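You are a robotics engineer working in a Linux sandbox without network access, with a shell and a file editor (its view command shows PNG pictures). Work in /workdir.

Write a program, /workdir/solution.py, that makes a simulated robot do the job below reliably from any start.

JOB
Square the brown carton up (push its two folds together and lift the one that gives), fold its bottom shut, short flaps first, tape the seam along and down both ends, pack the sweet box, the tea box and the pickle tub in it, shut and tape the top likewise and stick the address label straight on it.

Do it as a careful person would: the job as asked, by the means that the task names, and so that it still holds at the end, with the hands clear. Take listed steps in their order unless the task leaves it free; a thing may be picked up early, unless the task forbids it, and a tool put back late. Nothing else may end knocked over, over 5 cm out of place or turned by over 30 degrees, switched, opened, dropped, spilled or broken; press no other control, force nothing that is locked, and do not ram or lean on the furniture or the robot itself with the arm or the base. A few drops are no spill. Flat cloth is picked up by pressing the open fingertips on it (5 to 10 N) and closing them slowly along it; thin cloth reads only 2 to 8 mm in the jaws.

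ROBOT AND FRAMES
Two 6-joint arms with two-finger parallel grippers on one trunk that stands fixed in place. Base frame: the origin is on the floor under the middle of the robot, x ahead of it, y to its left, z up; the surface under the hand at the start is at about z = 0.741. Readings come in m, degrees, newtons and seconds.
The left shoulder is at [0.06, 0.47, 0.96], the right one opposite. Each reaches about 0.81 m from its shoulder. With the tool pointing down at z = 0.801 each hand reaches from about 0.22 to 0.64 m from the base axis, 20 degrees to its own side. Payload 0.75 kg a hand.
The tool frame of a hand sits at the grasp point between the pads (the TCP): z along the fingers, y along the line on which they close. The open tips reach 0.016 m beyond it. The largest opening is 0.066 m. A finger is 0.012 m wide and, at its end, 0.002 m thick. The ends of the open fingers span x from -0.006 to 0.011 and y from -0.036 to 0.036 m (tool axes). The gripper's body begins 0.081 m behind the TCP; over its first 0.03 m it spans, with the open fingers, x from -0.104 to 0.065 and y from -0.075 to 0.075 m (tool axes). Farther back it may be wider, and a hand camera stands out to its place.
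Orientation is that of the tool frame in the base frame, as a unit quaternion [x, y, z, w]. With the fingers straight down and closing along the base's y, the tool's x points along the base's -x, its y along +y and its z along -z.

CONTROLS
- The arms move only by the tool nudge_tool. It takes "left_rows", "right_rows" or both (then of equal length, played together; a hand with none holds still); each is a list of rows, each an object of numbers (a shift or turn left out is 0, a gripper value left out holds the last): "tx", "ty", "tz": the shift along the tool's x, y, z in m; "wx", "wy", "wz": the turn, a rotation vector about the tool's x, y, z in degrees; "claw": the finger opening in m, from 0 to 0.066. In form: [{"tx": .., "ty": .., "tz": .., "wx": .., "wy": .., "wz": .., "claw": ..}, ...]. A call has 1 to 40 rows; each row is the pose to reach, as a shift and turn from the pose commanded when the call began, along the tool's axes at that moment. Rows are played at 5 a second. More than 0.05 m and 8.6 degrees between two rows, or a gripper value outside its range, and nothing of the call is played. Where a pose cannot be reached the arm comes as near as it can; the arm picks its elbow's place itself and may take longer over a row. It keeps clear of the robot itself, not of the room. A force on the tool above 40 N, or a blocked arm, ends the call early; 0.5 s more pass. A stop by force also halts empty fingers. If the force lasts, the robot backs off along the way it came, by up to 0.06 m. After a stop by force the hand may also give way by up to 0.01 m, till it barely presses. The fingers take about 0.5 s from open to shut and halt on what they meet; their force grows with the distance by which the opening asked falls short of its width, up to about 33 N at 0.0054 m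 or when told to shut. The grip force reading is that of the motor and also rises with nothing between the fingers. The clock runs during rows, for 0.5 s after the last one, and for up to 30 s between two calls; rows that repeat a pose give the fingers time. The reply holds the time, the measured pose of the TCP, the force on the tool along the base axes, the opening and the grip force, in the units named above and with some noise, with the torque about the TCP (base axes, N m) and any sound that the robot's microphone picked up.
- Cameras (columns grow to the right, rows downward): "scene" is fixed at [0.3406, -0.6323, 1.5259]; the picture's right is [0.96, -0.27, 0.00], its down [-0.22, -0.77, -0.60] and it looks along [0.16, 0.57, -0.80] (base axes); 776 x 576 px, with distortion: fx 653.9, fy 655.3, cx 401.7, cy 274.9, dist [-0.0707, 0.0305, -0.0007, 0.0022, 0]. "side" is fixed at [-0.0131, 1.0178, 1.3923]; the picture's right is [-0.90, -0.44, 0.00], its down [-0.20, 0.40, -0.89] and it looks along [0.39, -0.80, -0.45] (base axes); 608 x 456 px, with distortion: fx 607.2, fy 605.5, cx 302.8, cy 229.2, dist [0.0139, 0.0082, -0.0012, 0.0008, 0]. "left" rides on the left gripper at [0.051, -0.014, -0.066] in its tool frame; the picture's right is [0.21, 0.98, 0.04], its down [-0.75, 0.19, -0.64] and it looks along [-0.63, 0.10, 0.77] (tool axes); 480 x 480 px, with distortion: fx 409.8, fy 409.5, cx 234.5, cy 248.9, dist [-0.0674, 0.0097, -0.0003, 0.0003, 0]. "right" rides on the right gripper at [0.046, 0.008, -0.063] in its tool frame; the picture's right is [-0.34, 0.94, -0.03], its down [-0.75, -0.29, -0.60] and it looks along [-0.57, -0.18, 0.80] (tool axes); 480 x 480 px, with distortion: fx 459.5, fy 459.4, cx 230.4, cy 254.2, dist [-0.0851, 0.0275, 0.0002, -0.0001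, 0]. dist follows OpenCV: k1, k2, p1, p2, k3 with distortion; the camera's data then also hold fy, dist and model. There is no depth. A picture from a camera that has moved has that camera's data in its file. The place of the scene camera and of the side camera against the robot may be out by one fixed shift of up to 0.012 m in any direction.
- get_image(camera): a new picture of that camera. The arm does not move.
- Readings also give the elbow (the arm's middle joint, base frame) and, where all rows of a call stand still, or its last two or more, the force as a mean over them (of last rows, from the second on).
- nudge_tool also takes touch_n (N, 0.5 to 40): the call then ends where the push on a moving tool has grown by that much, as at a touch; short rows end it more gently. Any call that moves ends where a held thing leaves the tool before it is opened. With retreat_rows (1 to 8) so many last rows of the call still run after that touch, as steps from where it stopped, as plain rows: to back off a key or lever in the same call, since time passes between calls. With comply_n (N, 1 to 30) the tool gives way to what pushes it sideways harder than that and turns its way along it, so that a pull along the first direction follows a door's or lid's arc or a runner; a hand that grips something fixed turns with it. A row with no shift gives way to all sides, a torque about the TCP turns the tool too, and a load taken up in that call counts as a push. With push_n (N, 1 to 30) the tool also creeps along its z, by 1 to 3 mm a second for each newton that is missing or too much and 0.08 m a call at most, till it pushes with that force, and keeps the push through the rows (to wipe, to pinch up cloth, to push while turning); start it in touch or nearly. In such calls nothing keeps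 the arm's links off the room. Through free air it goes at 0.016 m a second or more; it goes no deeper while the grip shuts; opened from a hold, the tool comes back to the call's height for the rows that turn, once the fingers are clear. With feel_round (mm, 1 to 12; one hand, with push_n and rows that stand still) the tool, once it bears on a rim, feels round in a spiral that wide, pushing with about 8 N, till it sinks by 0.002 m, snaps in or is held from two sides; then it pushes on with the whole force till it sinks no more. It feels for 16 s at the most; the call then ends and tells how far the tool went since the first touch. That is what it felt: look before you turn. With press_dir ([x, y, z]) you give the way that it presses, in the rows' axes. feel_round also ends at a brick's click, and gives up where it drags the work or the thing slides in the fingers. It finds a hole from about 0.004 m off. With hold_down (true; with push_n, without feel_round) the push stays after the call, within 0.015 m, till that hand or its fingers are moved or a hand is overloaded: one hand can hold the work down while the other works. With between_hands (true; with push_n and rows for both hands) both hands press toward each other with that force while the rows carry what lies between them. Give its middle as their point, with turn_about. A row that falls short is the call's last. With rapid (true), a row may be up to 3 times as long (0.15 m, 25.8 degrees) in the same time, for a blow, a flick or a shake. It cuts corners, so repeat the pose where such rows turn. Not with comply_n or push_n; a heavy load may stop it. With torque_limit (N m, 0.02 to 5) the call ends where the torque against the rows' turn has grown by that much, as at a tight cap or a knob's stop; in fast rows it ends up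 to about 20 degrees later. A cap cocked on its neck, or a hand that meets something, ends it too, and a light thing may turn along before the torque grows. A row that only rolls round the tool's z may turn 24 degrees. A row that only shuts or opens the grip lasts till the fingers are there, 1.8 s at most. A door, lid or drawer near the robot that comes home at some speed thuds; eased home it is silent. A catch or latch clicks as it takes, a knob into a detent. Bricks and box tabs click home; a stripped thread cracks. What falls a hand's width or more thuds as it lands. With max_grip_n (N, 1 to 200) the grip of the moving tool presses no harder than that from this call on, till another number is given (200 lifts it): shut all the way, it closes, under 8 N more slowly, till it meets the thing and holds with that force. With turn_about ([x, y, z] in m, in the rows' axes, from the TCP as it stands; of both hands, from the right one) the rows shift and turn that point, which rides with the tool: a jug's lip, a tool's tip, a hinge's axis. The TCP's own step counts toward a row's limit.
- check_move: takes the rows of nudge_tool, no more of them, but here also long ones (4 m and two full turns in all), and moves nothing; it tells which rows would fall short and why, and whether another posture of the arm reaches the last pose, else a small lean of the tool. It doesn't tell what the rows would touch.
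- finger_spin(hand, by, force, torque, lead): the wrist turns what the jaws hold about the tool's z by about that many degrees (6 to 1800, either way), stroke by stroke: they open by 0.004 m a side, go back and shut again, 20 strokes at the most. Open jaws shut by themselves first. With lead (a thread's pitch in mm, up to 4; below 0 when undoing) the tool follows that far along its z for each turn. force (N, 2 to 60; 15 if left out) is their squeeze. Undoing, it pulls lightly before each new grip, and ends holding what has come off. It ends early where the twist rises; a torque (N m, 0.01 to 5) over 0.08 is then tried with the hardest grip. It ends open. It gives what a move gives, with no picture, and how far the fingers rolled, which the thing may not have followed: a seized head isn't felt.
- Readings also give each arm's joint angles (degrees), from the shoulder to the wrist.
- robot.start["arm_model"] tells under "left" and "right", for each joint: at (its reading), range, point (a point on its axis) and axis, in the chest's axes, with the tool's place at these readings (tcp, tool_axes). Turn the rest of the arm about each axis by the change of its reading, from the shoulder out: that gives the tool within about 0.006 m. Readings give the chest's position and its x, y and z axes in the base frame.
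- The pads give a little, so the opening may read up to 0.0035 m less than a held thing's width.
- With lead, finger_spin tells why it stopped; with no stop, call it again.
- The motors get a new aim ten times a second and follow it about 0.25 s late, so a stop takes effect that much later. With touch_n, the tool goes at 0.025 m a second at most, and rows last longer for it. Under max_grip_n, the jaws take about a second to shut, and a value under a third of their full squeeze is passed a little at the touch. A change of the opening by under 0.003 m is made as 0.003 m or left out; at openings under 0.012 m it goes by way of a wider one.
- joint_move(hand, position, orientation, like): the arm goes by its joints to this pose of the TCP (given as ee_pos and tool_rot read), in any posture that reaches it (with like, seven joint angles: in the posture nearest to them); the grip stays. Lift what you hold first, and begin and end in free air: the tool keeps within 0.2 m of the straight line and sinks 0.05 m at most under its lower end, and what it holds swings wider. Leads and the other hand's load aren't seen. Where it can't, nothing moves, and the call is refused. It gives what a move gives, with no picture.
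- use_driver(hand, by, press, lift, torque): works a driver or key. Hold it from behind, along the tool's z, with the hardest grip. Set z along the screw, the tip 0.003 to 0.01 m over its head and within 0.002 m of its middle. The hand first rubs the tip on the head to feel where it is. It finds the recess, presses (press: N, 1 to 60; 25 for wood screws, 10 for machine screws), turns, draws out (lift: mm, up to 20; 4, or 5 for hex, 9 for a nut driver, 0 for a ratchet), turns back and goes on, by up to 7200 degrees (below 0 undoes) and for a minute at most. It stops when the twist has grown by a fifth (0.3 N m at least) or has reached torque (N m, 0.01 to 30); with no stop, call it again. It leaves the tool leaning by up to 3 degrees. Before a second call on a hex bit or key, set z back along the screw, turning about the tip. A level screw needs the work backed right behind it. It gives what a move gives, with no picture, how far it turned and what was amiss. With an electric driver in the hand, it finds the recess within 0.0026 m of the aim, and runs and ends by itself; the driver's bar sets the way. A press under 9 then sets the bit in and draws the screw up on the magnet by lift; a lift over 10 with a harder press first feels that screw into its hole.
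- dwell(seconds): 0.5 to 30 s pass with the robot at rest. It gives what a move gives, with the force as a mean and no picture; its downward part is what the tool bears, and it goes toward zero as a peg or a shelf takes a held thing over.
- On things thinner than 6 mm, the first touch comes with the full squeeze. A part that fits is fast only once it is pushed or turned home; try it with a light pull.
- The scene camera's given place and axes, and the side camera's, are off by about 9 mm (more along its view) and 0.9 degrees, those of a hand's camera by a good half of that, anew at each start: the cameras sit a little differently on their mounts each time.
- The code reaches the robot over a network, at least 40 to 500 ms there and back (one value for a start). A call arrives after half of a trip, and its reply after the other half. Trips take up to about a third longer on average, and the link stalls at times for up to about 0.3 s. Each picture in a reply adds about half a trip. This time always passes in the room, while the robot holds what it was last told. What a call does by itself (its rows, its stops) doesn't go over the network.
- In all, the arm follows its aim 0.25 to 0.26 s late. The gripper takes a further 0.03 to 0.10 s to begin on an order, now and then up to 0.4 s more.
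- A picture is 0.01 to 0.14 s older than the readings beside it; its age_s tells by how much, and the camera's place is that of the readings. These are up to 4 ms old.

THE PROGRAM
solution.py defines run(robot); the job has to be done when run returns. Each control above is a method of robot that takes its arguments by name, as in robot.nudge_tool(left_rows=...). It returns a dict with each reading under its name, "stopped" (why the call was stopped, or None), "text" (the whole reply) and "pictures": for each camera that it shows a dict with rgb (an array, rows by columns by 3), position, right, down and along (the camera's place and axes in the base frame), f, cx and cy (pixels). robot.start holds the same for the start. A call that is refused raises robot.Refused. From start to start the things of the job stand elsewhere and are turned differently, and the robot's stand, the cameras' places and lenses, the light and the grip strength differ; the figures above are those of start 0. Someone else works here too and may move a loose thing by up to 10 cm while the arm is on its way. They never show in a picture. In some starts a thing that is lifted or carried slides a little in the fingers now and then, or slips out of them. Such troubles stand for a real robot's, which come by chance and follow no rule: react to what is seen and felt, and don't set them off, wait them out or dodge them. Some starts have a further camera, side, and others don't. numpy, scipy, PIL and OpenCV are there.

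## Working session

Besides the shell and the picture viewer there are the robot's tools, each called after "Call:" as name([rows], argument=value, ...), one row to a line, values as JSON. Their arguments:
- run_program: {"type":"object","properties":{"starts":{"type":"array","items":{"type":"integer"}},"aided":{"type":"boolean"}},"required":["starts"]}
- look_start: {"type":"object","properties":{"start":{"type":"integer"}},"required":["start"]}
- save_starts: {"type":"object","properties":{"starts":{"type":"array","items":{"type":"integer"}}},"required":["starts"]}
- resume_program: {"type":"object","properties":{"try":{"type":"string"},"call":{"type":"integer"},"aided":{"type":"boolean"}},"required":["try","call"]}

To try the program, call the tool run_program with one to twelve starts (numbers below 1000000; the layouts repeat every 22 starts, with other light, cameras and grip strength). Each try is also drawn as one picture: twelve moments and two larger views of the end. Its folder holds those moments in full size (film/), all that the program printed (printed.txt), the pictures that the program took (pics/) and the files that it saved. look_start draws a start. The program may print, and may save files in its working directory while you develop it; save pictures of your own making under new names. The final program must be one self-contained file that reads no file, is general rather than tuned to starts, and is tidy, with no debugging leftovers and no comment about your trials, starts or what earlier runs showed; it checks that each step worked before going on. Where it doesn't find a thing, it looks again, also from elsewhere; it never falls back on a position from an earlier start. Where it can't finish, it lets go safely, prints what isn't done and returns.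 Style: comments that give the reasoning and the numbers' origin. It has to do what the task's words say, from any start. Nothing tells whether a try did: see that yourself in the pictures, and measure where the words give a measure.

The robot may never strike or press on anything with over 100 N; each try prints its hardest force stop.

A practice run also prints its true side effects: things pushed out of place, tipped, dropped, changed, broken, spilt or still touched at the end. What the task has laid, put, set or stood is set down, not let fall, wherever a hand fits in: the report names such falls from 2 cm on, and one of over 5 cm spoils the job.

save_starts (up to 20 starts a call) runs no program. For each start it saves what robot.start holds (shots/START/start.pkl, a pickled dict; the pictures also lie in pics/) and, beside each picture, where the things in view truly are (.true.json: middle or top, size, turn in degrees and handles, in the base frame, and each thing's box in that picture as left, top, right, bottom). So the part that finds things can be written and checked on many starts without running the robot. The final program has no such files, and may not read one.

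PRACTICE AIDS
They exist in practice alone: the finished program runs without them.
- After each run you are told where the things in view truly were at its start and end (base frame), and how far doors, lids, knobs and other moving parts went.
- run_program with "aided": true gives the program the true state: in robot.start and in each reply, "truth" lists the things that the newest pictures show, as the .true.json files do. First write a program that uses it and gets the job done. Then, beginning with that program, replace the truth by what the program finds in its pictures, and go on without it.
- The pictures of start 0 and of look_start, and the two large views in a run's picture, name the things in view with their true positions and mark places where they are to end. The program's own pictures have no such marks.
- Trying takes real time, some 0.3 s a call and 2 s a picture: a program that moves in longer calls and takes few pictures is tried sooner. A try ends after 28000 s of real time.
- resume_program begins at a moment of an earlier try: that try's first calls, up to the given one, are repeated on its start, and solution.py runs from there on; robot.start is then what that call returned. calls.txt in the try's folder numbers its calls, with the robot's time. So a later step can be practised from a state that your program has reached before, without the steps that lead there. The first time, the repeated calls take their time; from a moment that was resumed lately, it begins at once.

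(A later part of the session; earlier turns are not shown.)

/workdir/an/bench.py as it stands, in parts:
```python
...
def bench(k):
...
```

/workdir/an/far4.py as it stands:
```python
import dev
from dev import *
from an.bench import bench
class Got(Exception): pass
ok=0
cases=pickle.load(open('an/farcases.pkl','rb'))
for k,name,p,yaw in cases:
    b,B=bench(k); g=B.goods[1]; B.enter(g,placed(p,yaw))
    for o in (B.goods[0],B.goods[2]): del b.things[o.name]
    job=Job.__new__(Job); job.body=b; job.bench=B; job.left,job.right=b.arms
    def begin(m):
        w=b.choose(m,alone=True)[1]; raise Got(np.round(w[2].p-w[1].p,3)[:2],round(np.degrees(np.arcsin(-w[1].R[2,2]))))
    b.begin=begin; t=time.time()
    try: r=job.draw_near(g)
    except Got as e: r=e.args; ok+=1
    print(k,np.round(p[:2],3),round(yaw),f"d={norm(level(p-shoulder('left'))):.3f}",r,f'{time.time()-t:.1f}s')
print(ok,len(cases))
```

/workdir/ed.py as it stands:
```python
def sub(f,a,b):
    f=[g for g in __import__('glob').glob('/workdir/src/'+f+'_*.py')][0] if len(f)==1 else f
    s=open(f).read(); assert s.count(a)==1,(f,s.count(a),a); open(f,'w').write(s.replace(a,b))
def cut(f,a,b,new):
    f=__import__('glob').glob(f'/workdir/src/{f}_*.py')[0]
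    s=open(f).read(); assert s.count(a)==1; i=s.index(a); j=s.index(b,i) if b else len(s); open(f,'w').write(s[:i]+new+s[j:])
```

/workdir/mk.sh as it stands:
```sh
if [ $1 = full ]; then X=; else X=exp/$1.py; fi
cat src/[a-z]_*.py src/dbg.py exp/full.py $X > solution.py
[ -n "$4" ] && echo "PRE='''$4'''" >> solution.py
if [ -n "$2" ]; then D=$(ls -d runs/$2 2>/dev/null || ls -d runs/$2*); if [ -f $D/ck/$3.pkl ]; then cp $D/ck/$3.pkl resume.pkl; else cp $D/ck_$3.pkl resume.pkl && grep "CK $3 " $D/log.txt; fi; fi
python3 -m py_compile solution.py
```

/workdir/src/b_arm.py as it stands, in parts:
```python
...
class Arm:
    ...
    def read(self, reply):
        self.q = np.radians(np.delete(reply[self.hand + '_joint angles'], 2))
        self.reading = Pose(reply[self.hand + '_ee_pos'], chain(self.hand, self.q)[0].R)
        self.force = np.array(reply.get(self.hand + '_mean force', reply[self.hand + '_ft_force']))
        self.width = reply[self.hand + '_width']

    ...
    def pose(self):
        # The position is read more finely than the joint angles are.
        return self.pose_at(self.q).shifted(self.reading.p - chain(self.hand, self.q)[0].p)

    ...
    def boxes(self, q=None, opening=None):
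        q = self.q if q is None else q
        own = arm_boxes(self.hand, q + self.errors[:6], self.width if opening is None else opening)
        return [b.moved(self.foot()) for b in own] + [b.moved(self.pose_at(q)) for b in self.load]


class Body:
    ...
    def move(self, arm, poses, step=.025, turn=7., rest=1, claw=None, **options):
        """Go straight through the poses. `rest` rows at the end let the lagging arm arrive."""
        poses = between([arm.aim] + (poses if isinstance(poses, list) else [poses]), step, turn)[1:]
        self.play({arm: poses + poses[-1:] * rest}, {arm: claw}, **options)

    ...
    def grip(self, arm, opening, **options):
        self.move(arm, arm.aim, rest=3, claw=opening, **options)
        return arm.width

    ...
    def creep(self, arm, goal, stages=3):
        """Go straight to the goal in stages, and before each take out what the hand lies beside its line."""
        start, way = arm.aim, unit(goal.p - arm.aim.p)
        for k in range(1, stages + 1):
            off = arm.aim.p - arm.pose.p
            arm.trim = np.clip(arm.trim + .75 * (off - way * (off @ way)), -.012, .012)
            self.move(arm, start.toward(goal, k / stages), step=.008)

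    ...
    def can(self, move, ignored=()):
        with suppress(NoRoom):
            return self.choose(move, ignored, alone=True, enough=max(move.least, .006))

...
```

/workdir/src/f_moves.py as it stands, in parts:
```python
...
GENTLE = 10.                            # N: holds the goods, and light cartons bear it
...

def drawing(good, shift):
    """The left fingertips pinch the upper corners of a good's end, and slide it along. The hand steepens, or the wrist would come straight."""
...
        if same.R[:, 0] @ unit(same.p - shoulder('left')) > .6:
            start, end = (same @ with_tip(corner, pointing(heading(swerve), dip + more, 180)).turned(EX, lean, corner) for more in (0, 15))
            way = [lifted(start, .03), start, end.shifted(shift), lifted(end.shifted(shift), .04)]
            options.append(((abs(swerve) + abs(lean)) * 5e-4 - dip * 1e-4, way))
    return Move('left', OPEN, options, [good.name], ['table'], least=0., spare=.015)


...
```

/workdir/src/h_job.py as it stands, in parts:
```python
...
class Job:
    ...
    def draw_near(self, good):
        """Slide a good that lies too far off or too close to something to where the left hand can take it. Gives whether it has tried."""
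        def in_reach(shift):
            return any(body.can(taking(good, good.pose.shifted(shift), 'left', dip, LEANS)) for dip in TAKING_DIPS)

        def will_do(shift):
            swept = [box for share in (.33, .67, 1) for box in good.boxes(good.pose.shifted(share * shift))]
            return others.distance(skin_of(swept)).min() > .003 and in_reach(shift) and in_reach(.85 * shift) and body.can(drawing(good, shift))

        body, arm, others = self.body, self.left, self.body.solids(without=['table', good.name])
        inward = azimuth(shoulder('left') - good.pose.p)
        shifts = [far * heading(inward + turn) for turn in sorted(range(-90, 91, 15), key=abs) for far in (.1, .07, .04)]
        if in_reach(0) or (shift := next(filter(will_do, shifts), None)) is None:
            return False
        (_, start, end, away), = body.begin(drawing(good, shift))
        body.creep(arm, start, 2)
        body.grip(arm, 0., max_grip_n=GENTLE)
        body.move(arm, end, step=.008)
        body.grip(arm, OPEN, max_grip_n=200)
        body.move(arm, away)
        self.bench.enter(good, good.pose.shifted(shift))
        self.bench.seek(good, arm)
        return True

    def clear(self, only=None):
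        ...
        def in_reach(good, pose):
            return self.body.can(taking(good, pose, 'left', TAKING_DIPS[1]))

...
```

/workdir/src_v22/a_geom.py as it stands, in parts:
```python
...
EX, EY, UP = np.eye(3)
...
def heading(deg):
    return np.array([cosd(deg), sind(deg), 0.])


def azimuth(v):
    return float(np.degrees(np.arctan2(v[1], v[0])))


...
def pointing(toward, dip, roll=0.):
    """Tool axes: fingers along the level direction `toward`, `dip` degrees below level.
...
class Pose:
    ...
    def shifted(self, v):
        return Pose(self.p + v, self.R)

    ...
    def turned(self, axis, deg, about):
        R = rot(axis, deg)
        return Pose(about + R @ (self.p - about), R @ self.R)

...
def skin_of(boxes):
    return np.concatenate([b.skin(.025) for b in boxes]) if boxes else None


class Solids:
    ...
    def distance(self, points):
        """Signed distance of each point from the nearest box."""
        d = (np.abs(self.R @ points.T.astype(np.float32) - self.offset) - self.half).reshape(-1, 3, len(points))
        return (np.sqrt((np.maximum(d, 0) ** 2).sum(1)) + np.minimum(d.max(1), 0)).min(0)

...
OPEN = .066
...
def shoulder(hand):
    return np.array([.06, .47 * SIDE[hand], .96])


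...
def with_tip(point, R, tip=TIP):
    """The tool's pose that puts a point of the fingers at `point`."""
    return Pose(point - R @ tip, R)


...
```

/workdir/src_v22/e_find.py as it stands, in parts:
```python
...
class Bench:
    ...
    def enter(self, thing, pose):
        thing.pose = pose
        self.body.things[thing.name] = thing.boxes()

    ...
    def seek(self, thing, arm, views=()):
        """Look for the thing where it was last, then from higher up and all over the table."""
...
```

Call:
resume_program(try="110_start422", call=187, aided=true)

```text
start 422: the program ran to its end; ended at 393 s after 43 calls; force stops 0; side effects: none; picture: runs/111_start422/film.png
truly, at the start (base frame, m): brown carton middle [0.538, -0.137, 0.746], turned -122.0 degrees; sweet box middle [0.375, 0.117, 0.762], turned -48.0 degrees; brown carton inside top [0.5, -0.113, 0.823], turned -122.0 degrees; tea box middle [0.613, 0.035, 0.764], turned 155.0 degrees; pickle tub middle [0.493, 0.08, 0.766], turned 138.0 degrees; address label middle [0.533, 0.231, 0.82], turned -112.0 degrees; brown carton back bottom flap middle [0.383, -0.217, 0.755], turned to 0.0 degrees (shut 90.0, open 0.0); brown carton right bottom flap middle [0.37, -0.245, 0.749], turned to -0.0 degrees (shut 90.0, open 0.0); brown carton front bottom flap middle [0.462, -0.09, 0.746], turned to 0.0 degrees (shut 90.0, open 0.0); brown carton left bottom flap middle [0.482, -0.066, 0.753], turned to 0.0 degrees (shut 90.0, open 0.0); brown carton back wall middle [0.458, -0.264, 0.755], turned to 178.0 degrees (shut 90.0, open 0.0); brown carton right wall middle [0.442, -0.29, 0.749], turned to 2.0 degrees (shut 90.0, open 0.0); brown carton left wall middle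 [0.554, -0.111, 0.753], turned to 2.0 degrees (shut 90.0, open 0.0); label feeder middle [0.557, 0.221, 0.782], turned -112.0 degrees; brown carton back top flap middle [0.534, -0.311, 0.755], turned to 0.0 degrees (shut 90.0, open 0.0); brown carton right top flap middle [0.514, -0.335, 0.749], turned to -0.0 degrees (shut 90.0, open 0.0)
truly, at the end (base frame, m): brown carton middle [0.538, -0.137, 0.746], turned -122.0 degrees; sweet box middle [0.653, 0.345, 0.762], turned -12.0 degrees; brown carton inside top [0.5, -0.113, 0.823], turned -122.0 degrees; tea box middle [0.614, 0.696, 0.764], turned 167.0 degrees; pickle tub middle [0.393, 0.509, 0.766], turned 143.0 degrees; address label middle [0.527, 0.233, 0.82], turned -117.0 degrees; roti cloth middle [0.556, 0.504, 0.763], its own corners [[0.562, 0.547, 0.745], [0.587, 0.482, 0.745], [0.492, 0.437, 0.747], [0.517, 0.551, 0.775]], 17% lying open; brown carton right wall middle [0.442, -0.29, 0.749], turned to 2.0 degrees (shut 90.0, open 0.0); red tape gun middle [0.598, -0.529, 0.773], turned 48.0 degrees; brown carton right top flap middle [0.514, -0.335, 0.749], turned to -0.0 degrees (shut 90.0, open 0.0); brown carton back wall middle [0.458, -0.264, 0.755], turned to 178.0 degrees (shut 90.0, open 0.0); brown carton right bottom flap middle [0.37, -0.245, 0.749], turned to -0.0 degrees (shut 90.0, open 0.0); brown carton back top flap middle [0.534, -0.311, 0.755], turned to 0.0 degrees (shut 90.0, open 0.0); brown carton back bottom flap middle [0.383, -0.217, 0.755], turned to 0.0 degrees (shut 90.0, open 0.0)
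truly, parts that move: brown carton back bottom flap turns from 90 (shut) to 0 (open) degrees: 0 at the start, 0 to 0 on the way, 0 at the end; brown carton right bottom flap turns from 90 (shut) to 0 (open) degrees: -0 at the start, -0 to -0 on the way, -0 at the end; brown carton front bottom flap turns from 90 (shut) to 0 (open) degrees: 0 at the start, 0 to 0 on the way, 0 at the end; brown carton left bottom flap turns from 90 (shut) to 0 (open) degrees: 0 at the start, 0 to 0 on the way, 0 at the end; brown carton back wall turns from 90 (shut) to 0 (open) degrees: 178 at the start, 178 to 178 on the way, 178 at the end; brown carton right wall turns from 90 (shut) to 0 (open) degrees: 2 at the start, 2 to 2 on the way, 2 at the end; brown carton left wall turns from 90 (shut) to 0 (open) degrees: 2 at the start, 2 to 2 on the way, 2 at the end; brown carton back top flap turns from 90 (shut) to 0 (open) degrees: 0 at the start, 0 to 0 on the way, 0 at the end
```

```bash
cd /workdir; cat runs/111_start422/log.txt | cut -c1-250
```

```text
== CK s2 #187 t=323.8
-- making room
share 188 pink 1.0 49 49 
share 188 green 1.0 49 49 
share 188 yellow 0.8 49 49 
== CK rake #188 t=323.8
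rk 198 tip in box [-99,-4,33] aim [-99,8,32] size [81,50,40] trim [-2,-4,0] F [11,-12,-6] 0.0486 q [38,55,63,162,-23,-154] true [638,58,764] est [704,35,743]
rk 202 tip in box [-102,4,67] aim [-99,8,72] size [81,50,40] trim [-2,-4,0] F [3,-2,-4] 0.0661 q [38,51,64,164,-28,-155] true [638,58,764] est [704,35,743]
share 209 green 1.0 49 49 
share 209 yellow 0.86 49 49 
share 209 pink 1.0 49 49 
share 215 green 0.89 46 49 
share 230 yellow 0.84 49 49 
share 230 pink 1.0 49 49 
share 230 green 1.0 42 49 
real 98
```

```bash
cd /workdir && cat > e108.py <<'E'
from ed import sub
sub('f','def drawing(good, shift):','def drawing(good, shift, gap):')
sub('f','least=0., spare=.015)','least=gap, spare=.015)')
sub('h','''        def will_do(shift):
            swept = [box for share in (.33, .67, 1) for box in good.boxes(good.pose.shifted(share * shift))]
            return others.distance(skin_of(swept)).min() > .003 and in_reach(shift) and in_reach(.85 * shift) and body.can(drawing(good, shift))
''','''        def helps(shift):
            swept = [box for share in (.33, .67, 1) for box in good.boxes(good.pose.shifted(share * shift))]
            return others.distance(skin_of(swept)).min() > .003 and in_reach(shift) and in_reach(.85 * shift)
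''')
sub('h','''        inward = azimuth(shoulder('left') - good.pose.p)
        shifts = [far * heading(inward + turn) for turn in sorted(range(-90, 91, 15), key=abs) for far in (.1, .07, .04)]
        if in_reach(0) or (shift := next(filter(will_do, shifts), None)) is None:
            return False
        (_, start, end, away), = body.begin(drawing(good, shift))
        body.creep(arm, start, 2)
        body.grip(arm, 0., max_grip_n=GENTLE)
        body.move(arm, end, step=.008)
        body.grip(arm, OPEN, max_grip_n=200)
        body.move(arm, away)
        self.bench.enter(good, good.pose.shifted(shift))
        self.bench.seek(good, arm)
        return True
''','''        if in_reach(0):
            return False
        inward = azimuth(shoulder('left') - good.pose.p)
        shifts = [far * heading(inward + turn) for turn in sorted(range(-90, 91, 15), key=abs) for far in (.1, .07, .04)]
        for gap, shift in itertools.product((.022, .012, .003), filter(helps, shifts)):
            if body.can(move := drawing(good, shift, gap)):
                (_, start, end, away), = body.begin(move)
                body.creep(arm, start, 2)
                body.grip(arm, 0., max_grip_n=GENTLE)
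                body.move(arm, end, step=.008)
                body.grip(arm, OPEN, max_grip_n=200)
                body.move(arm, away)
                self.bench.enter(good, good.pose.shifted(shift))
                self.bench.seek(good, arm)
                return True
        return False
''')
E
./py e108.py; sed -i 's/raise Got(/raise Got(m.least,/' an/far4.py; ./py an/far4.py | tail -36 | cut -c1-90
```

```text
4 [0.65 0.  ] 164 d=0.754 (0.003, array([-0.07,  0.06]), 40) 2.4s
4 [0.59 0.1 ] 154 d=0.651 False 0.0s
4 [0.68 0.06] 142 d=0.747 (0.003, array([-0.1,  0. ]), 39) 2.5s
4 [0.68 0.03] 168 d=0.761 (0.003, array([-0.08,  0.06]), 40) 2.1s
4 [0.65 0.1 ] 155 d=0.693 (0.003, array([-0.1 , -0.03]), 64) 4.0s
4 [0.7  0.07] 160 d=0.760 (0.003, array([-0.1,  0. ]), 33) 1.8s
4 [ 0.65 -0.02] 158 d=0.768 (0.003, array([-0.07,  0.06]), 35) 1.8s
4 [0.69 0.06] 147 d=0.753 (0.003, array([-0.1,  0. ]), 39) 2.7s
4 [0.7  0.06] 148 d=0.761 (0.003, array([-0.07,  0.  ]), 30) 1.8s
4 [0.67 0.  ] 144 d=0.765 (0.003, array([-0.08,  0.06]), 40) 2.0s
4 [ 0.69 -0.03] 151 d=0.802 False 0.8s
4 [ 0.66 -0.01] 163 d=0.769 (0.003, array([-0.07,  0.06]), 40) 1.5s
4 [ 0.65 -0.01] 159 d=0.756 (0.003, array([-0.07,  0.06]), 45) 2.8s
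4 [ 0.67 -0.  ] 165 d=0.769 (0.003, array([-0.07,  0.06]), 40) 1.6s
4 [0.59 0.1 ] 150 d=0.648 False 0.0s
4 [ 0.65 -0.03] 158 d=0.772 (0.003, array([-0.07,  0.06]), 40) 1.5s
4 [0.66 0.12] 161 d=0.697 False 4.4s
4 [ 0.69 -0.02] 162 d=0.798 False 1.1s
4 [0.7  0.09] 148 d=0.743 False 2.6s
4 [0.7  0.07] 164 d=0.760 (0.003, array([-0.04,  0.  ]), 40) 1.7s
4 [0.59 0.1 ] 157 d=0.644 False 0.0s
4 [0.69 0.03] 152 d=0.768 (0.003, array([-0.05,  0.04]), 33) 2.0s
4 [0.66 0.05] 152 d=0.736 (0.003, array([-0.05,  0.04]), 39) 4.2s
12 [0.77 0.24] -161 d=0.748 False 3.2s
12 [0.77 0.28] -158 d=0.734 (0.012, array([-0.09,  0.03]), 54) 2.6s
12 [0.76 0.3 ] -163 d=0.725 False 0.0s
12 [0.76 0.2 ] -164 d=0.750 False 1.2s
12 [0.77 0.27] -165 d=0.739 (0.012, array([-0.09,  0.03]), 54) 2.3s
12 [0.74 0.23] -160 d=0.719 False 3.0s
12 [0.77 0.26] -153 d=0.739 (0.003, array([-0.06,  0.02]), 51) 2.4s
12 [0.76 0.24] -167 d=0.740 False 4.0s
12 [0.74 0.26] -160 d=0.716 False 0.0s
12 [0.76 0.25] -162 d=0.729 False 4.7s
12 [0.77 0.23] -164 d=0.750 False 2.6s
4 [0.7  0.03] 153 d=0.778 (0.003, array([-0.1 ,  0.01]), 35) 1.7s
20 35
```

```bash
cd /workdir && cat > e109.py <<'E'
import ed
_s=ed.sub
ed.sub=lambda f,a,b:_s(f,b,a)
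exec(open('e108.py').read())
E
./py e109.py; diff src_v22/h_job.py src/h_job.py; diff src_v22/f_moves.py src/f_moves.py; ./py an/far4.py | tail -1; rm -f resume.pkl; sh mk.sh full; df -h /workdir | tail -1
```

```text
196a197,220
>     def draw_near(self, good):
>         """Slide a good that lies too far off or too close to something to where the left hand can take it. Gives whether it has tried."""
>         def in_reach(shift):
>             return any(body.can(taking(good, good.pose.shifted(shift), 'left', dip, LEANS)) for dip in TAKING_DIPS)
> 
>         def will_do(shift):
>             swept = [box for share in (.33, .67, 1) for box in good.boxes(good.pose.shifted(share * shift))]
>             return others.distance(skin_of(swept)).min() > .003 and in_reach(shift) and in_reach(.85 * shift) and body.can(drawing(good, shift))
> 
>         body, arm, others = self.body, self.left, self.body.solids(without=['table', good.name])
>         inward = azimuth(shoulder('left') - good.pose.p)
>         shifts = [far * heading(inward + turn) for turn in sorted(range(-90, 91, 15), key=abs) for far in (.1, .07, .04)]
>         if in_reach(0) or (shift := next(filter(will_do, shifts), None)) is None:
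>             return False
>         (_, start, end, away), = body.begin(drawing(good, shift))
>         body.creep(arm, start, 2)
>         body.grip(arm, 0., max_grip_n=GENTLE)
>         body.move(arm, end, step=.008)
>         body.grip(arm, OPEN, max_grip_n=200)
>         body.move(arm, away)
>         self.bench.enter(good, good.pose.shifted(shift))
>         self.bench.seek(good, arm)
>         return True
> 
207c231
<                     or any(self.put_aside(good, self.right, in_reach) for good in waiting if not in_reach(good, good.pose))):
---
>                     or any(self.put_aside(good, self.right, in_reach) or self.draw_near(good) for good in waiting if not in_reach(good, good.pose))):
393c393
< LEANS = (0, 10, -10, 18, -18)
---
> LEANS = (0, 10, -10, 18, -18, 26, -26)
412a413,423
> 
> 
> def drawing(good, shift):
>     """The left fingertips pinch the upper corners of a good's end, and slide it along. The hand steepens, or the wrist would come straight."""
>     corner, options = good.size * [-.5, 0, 1] + [.011, 0, -.008], []
>     for same, dip, swerve, lean in itertools.product(alike(good, good.pose), (62, 52, 45, 40, 35), (0, 12, -12, 24, -24), (0, 18, -18)):
>         if same.R[:, 0] @ unit(same.p - shoulder('left')) > .6:
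>             start, end = (same @ with_tip(corner, pointing(heading(swerve), dip + more, 180)).turned(EX, lean, corner) for more in (0, 15))
>             way = [lifted(start, .03), start, end.shifted(shift), lifted(end.shifted(shift), .04)]
>             options.append(((abs(swerve) + abs(lean)) * 5e-4 - dip * 1e-4, way))
>     return Move('left', OPEN, options, [good.name], ['table'], least=0., spare=.015)
23 35
/dev/vda        252G   22G   61G  27% /
```

```bash
cd /workdir && cat > e110.py <<'E'
from ed import sub
sub('f','''    """The left fingertips pinch the upper corners of a good's end, and slide it along. The hand steepens, or the wrist would come straight."""
    corner, options = good.size * [-.5, 0, 1] + [.011, 0, -.008], []''','''    """The left fingertips pinch a packet at its near end, or the tub across its lid, and slide it along.

    The hand steepens on the way, or the wrist would come straight.
    """
    pinch, options = UP * (good.size[2] - .008) + EX * (.011 - good.size[0] / 2) * isinstance(good, Packet), []''')
sub('f','''with_tip(corner, pointing(heading(swerve), dip + more, 180)).turned(EX, lean, corner)''','''with_tip(pinch, pointing(heading(swerve), dip + more, 180)).turned(EX, lean, pinch)''')
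E
./py e110.py; ./py an/far4.py | tail -2; rm -f resume.pkl; sh mk.sh full
```

```text
4 [0.7  0.03] 153 d=0.778 (0.0, array([-0.06,  0.02]), 35) 0.4s
23 35
```

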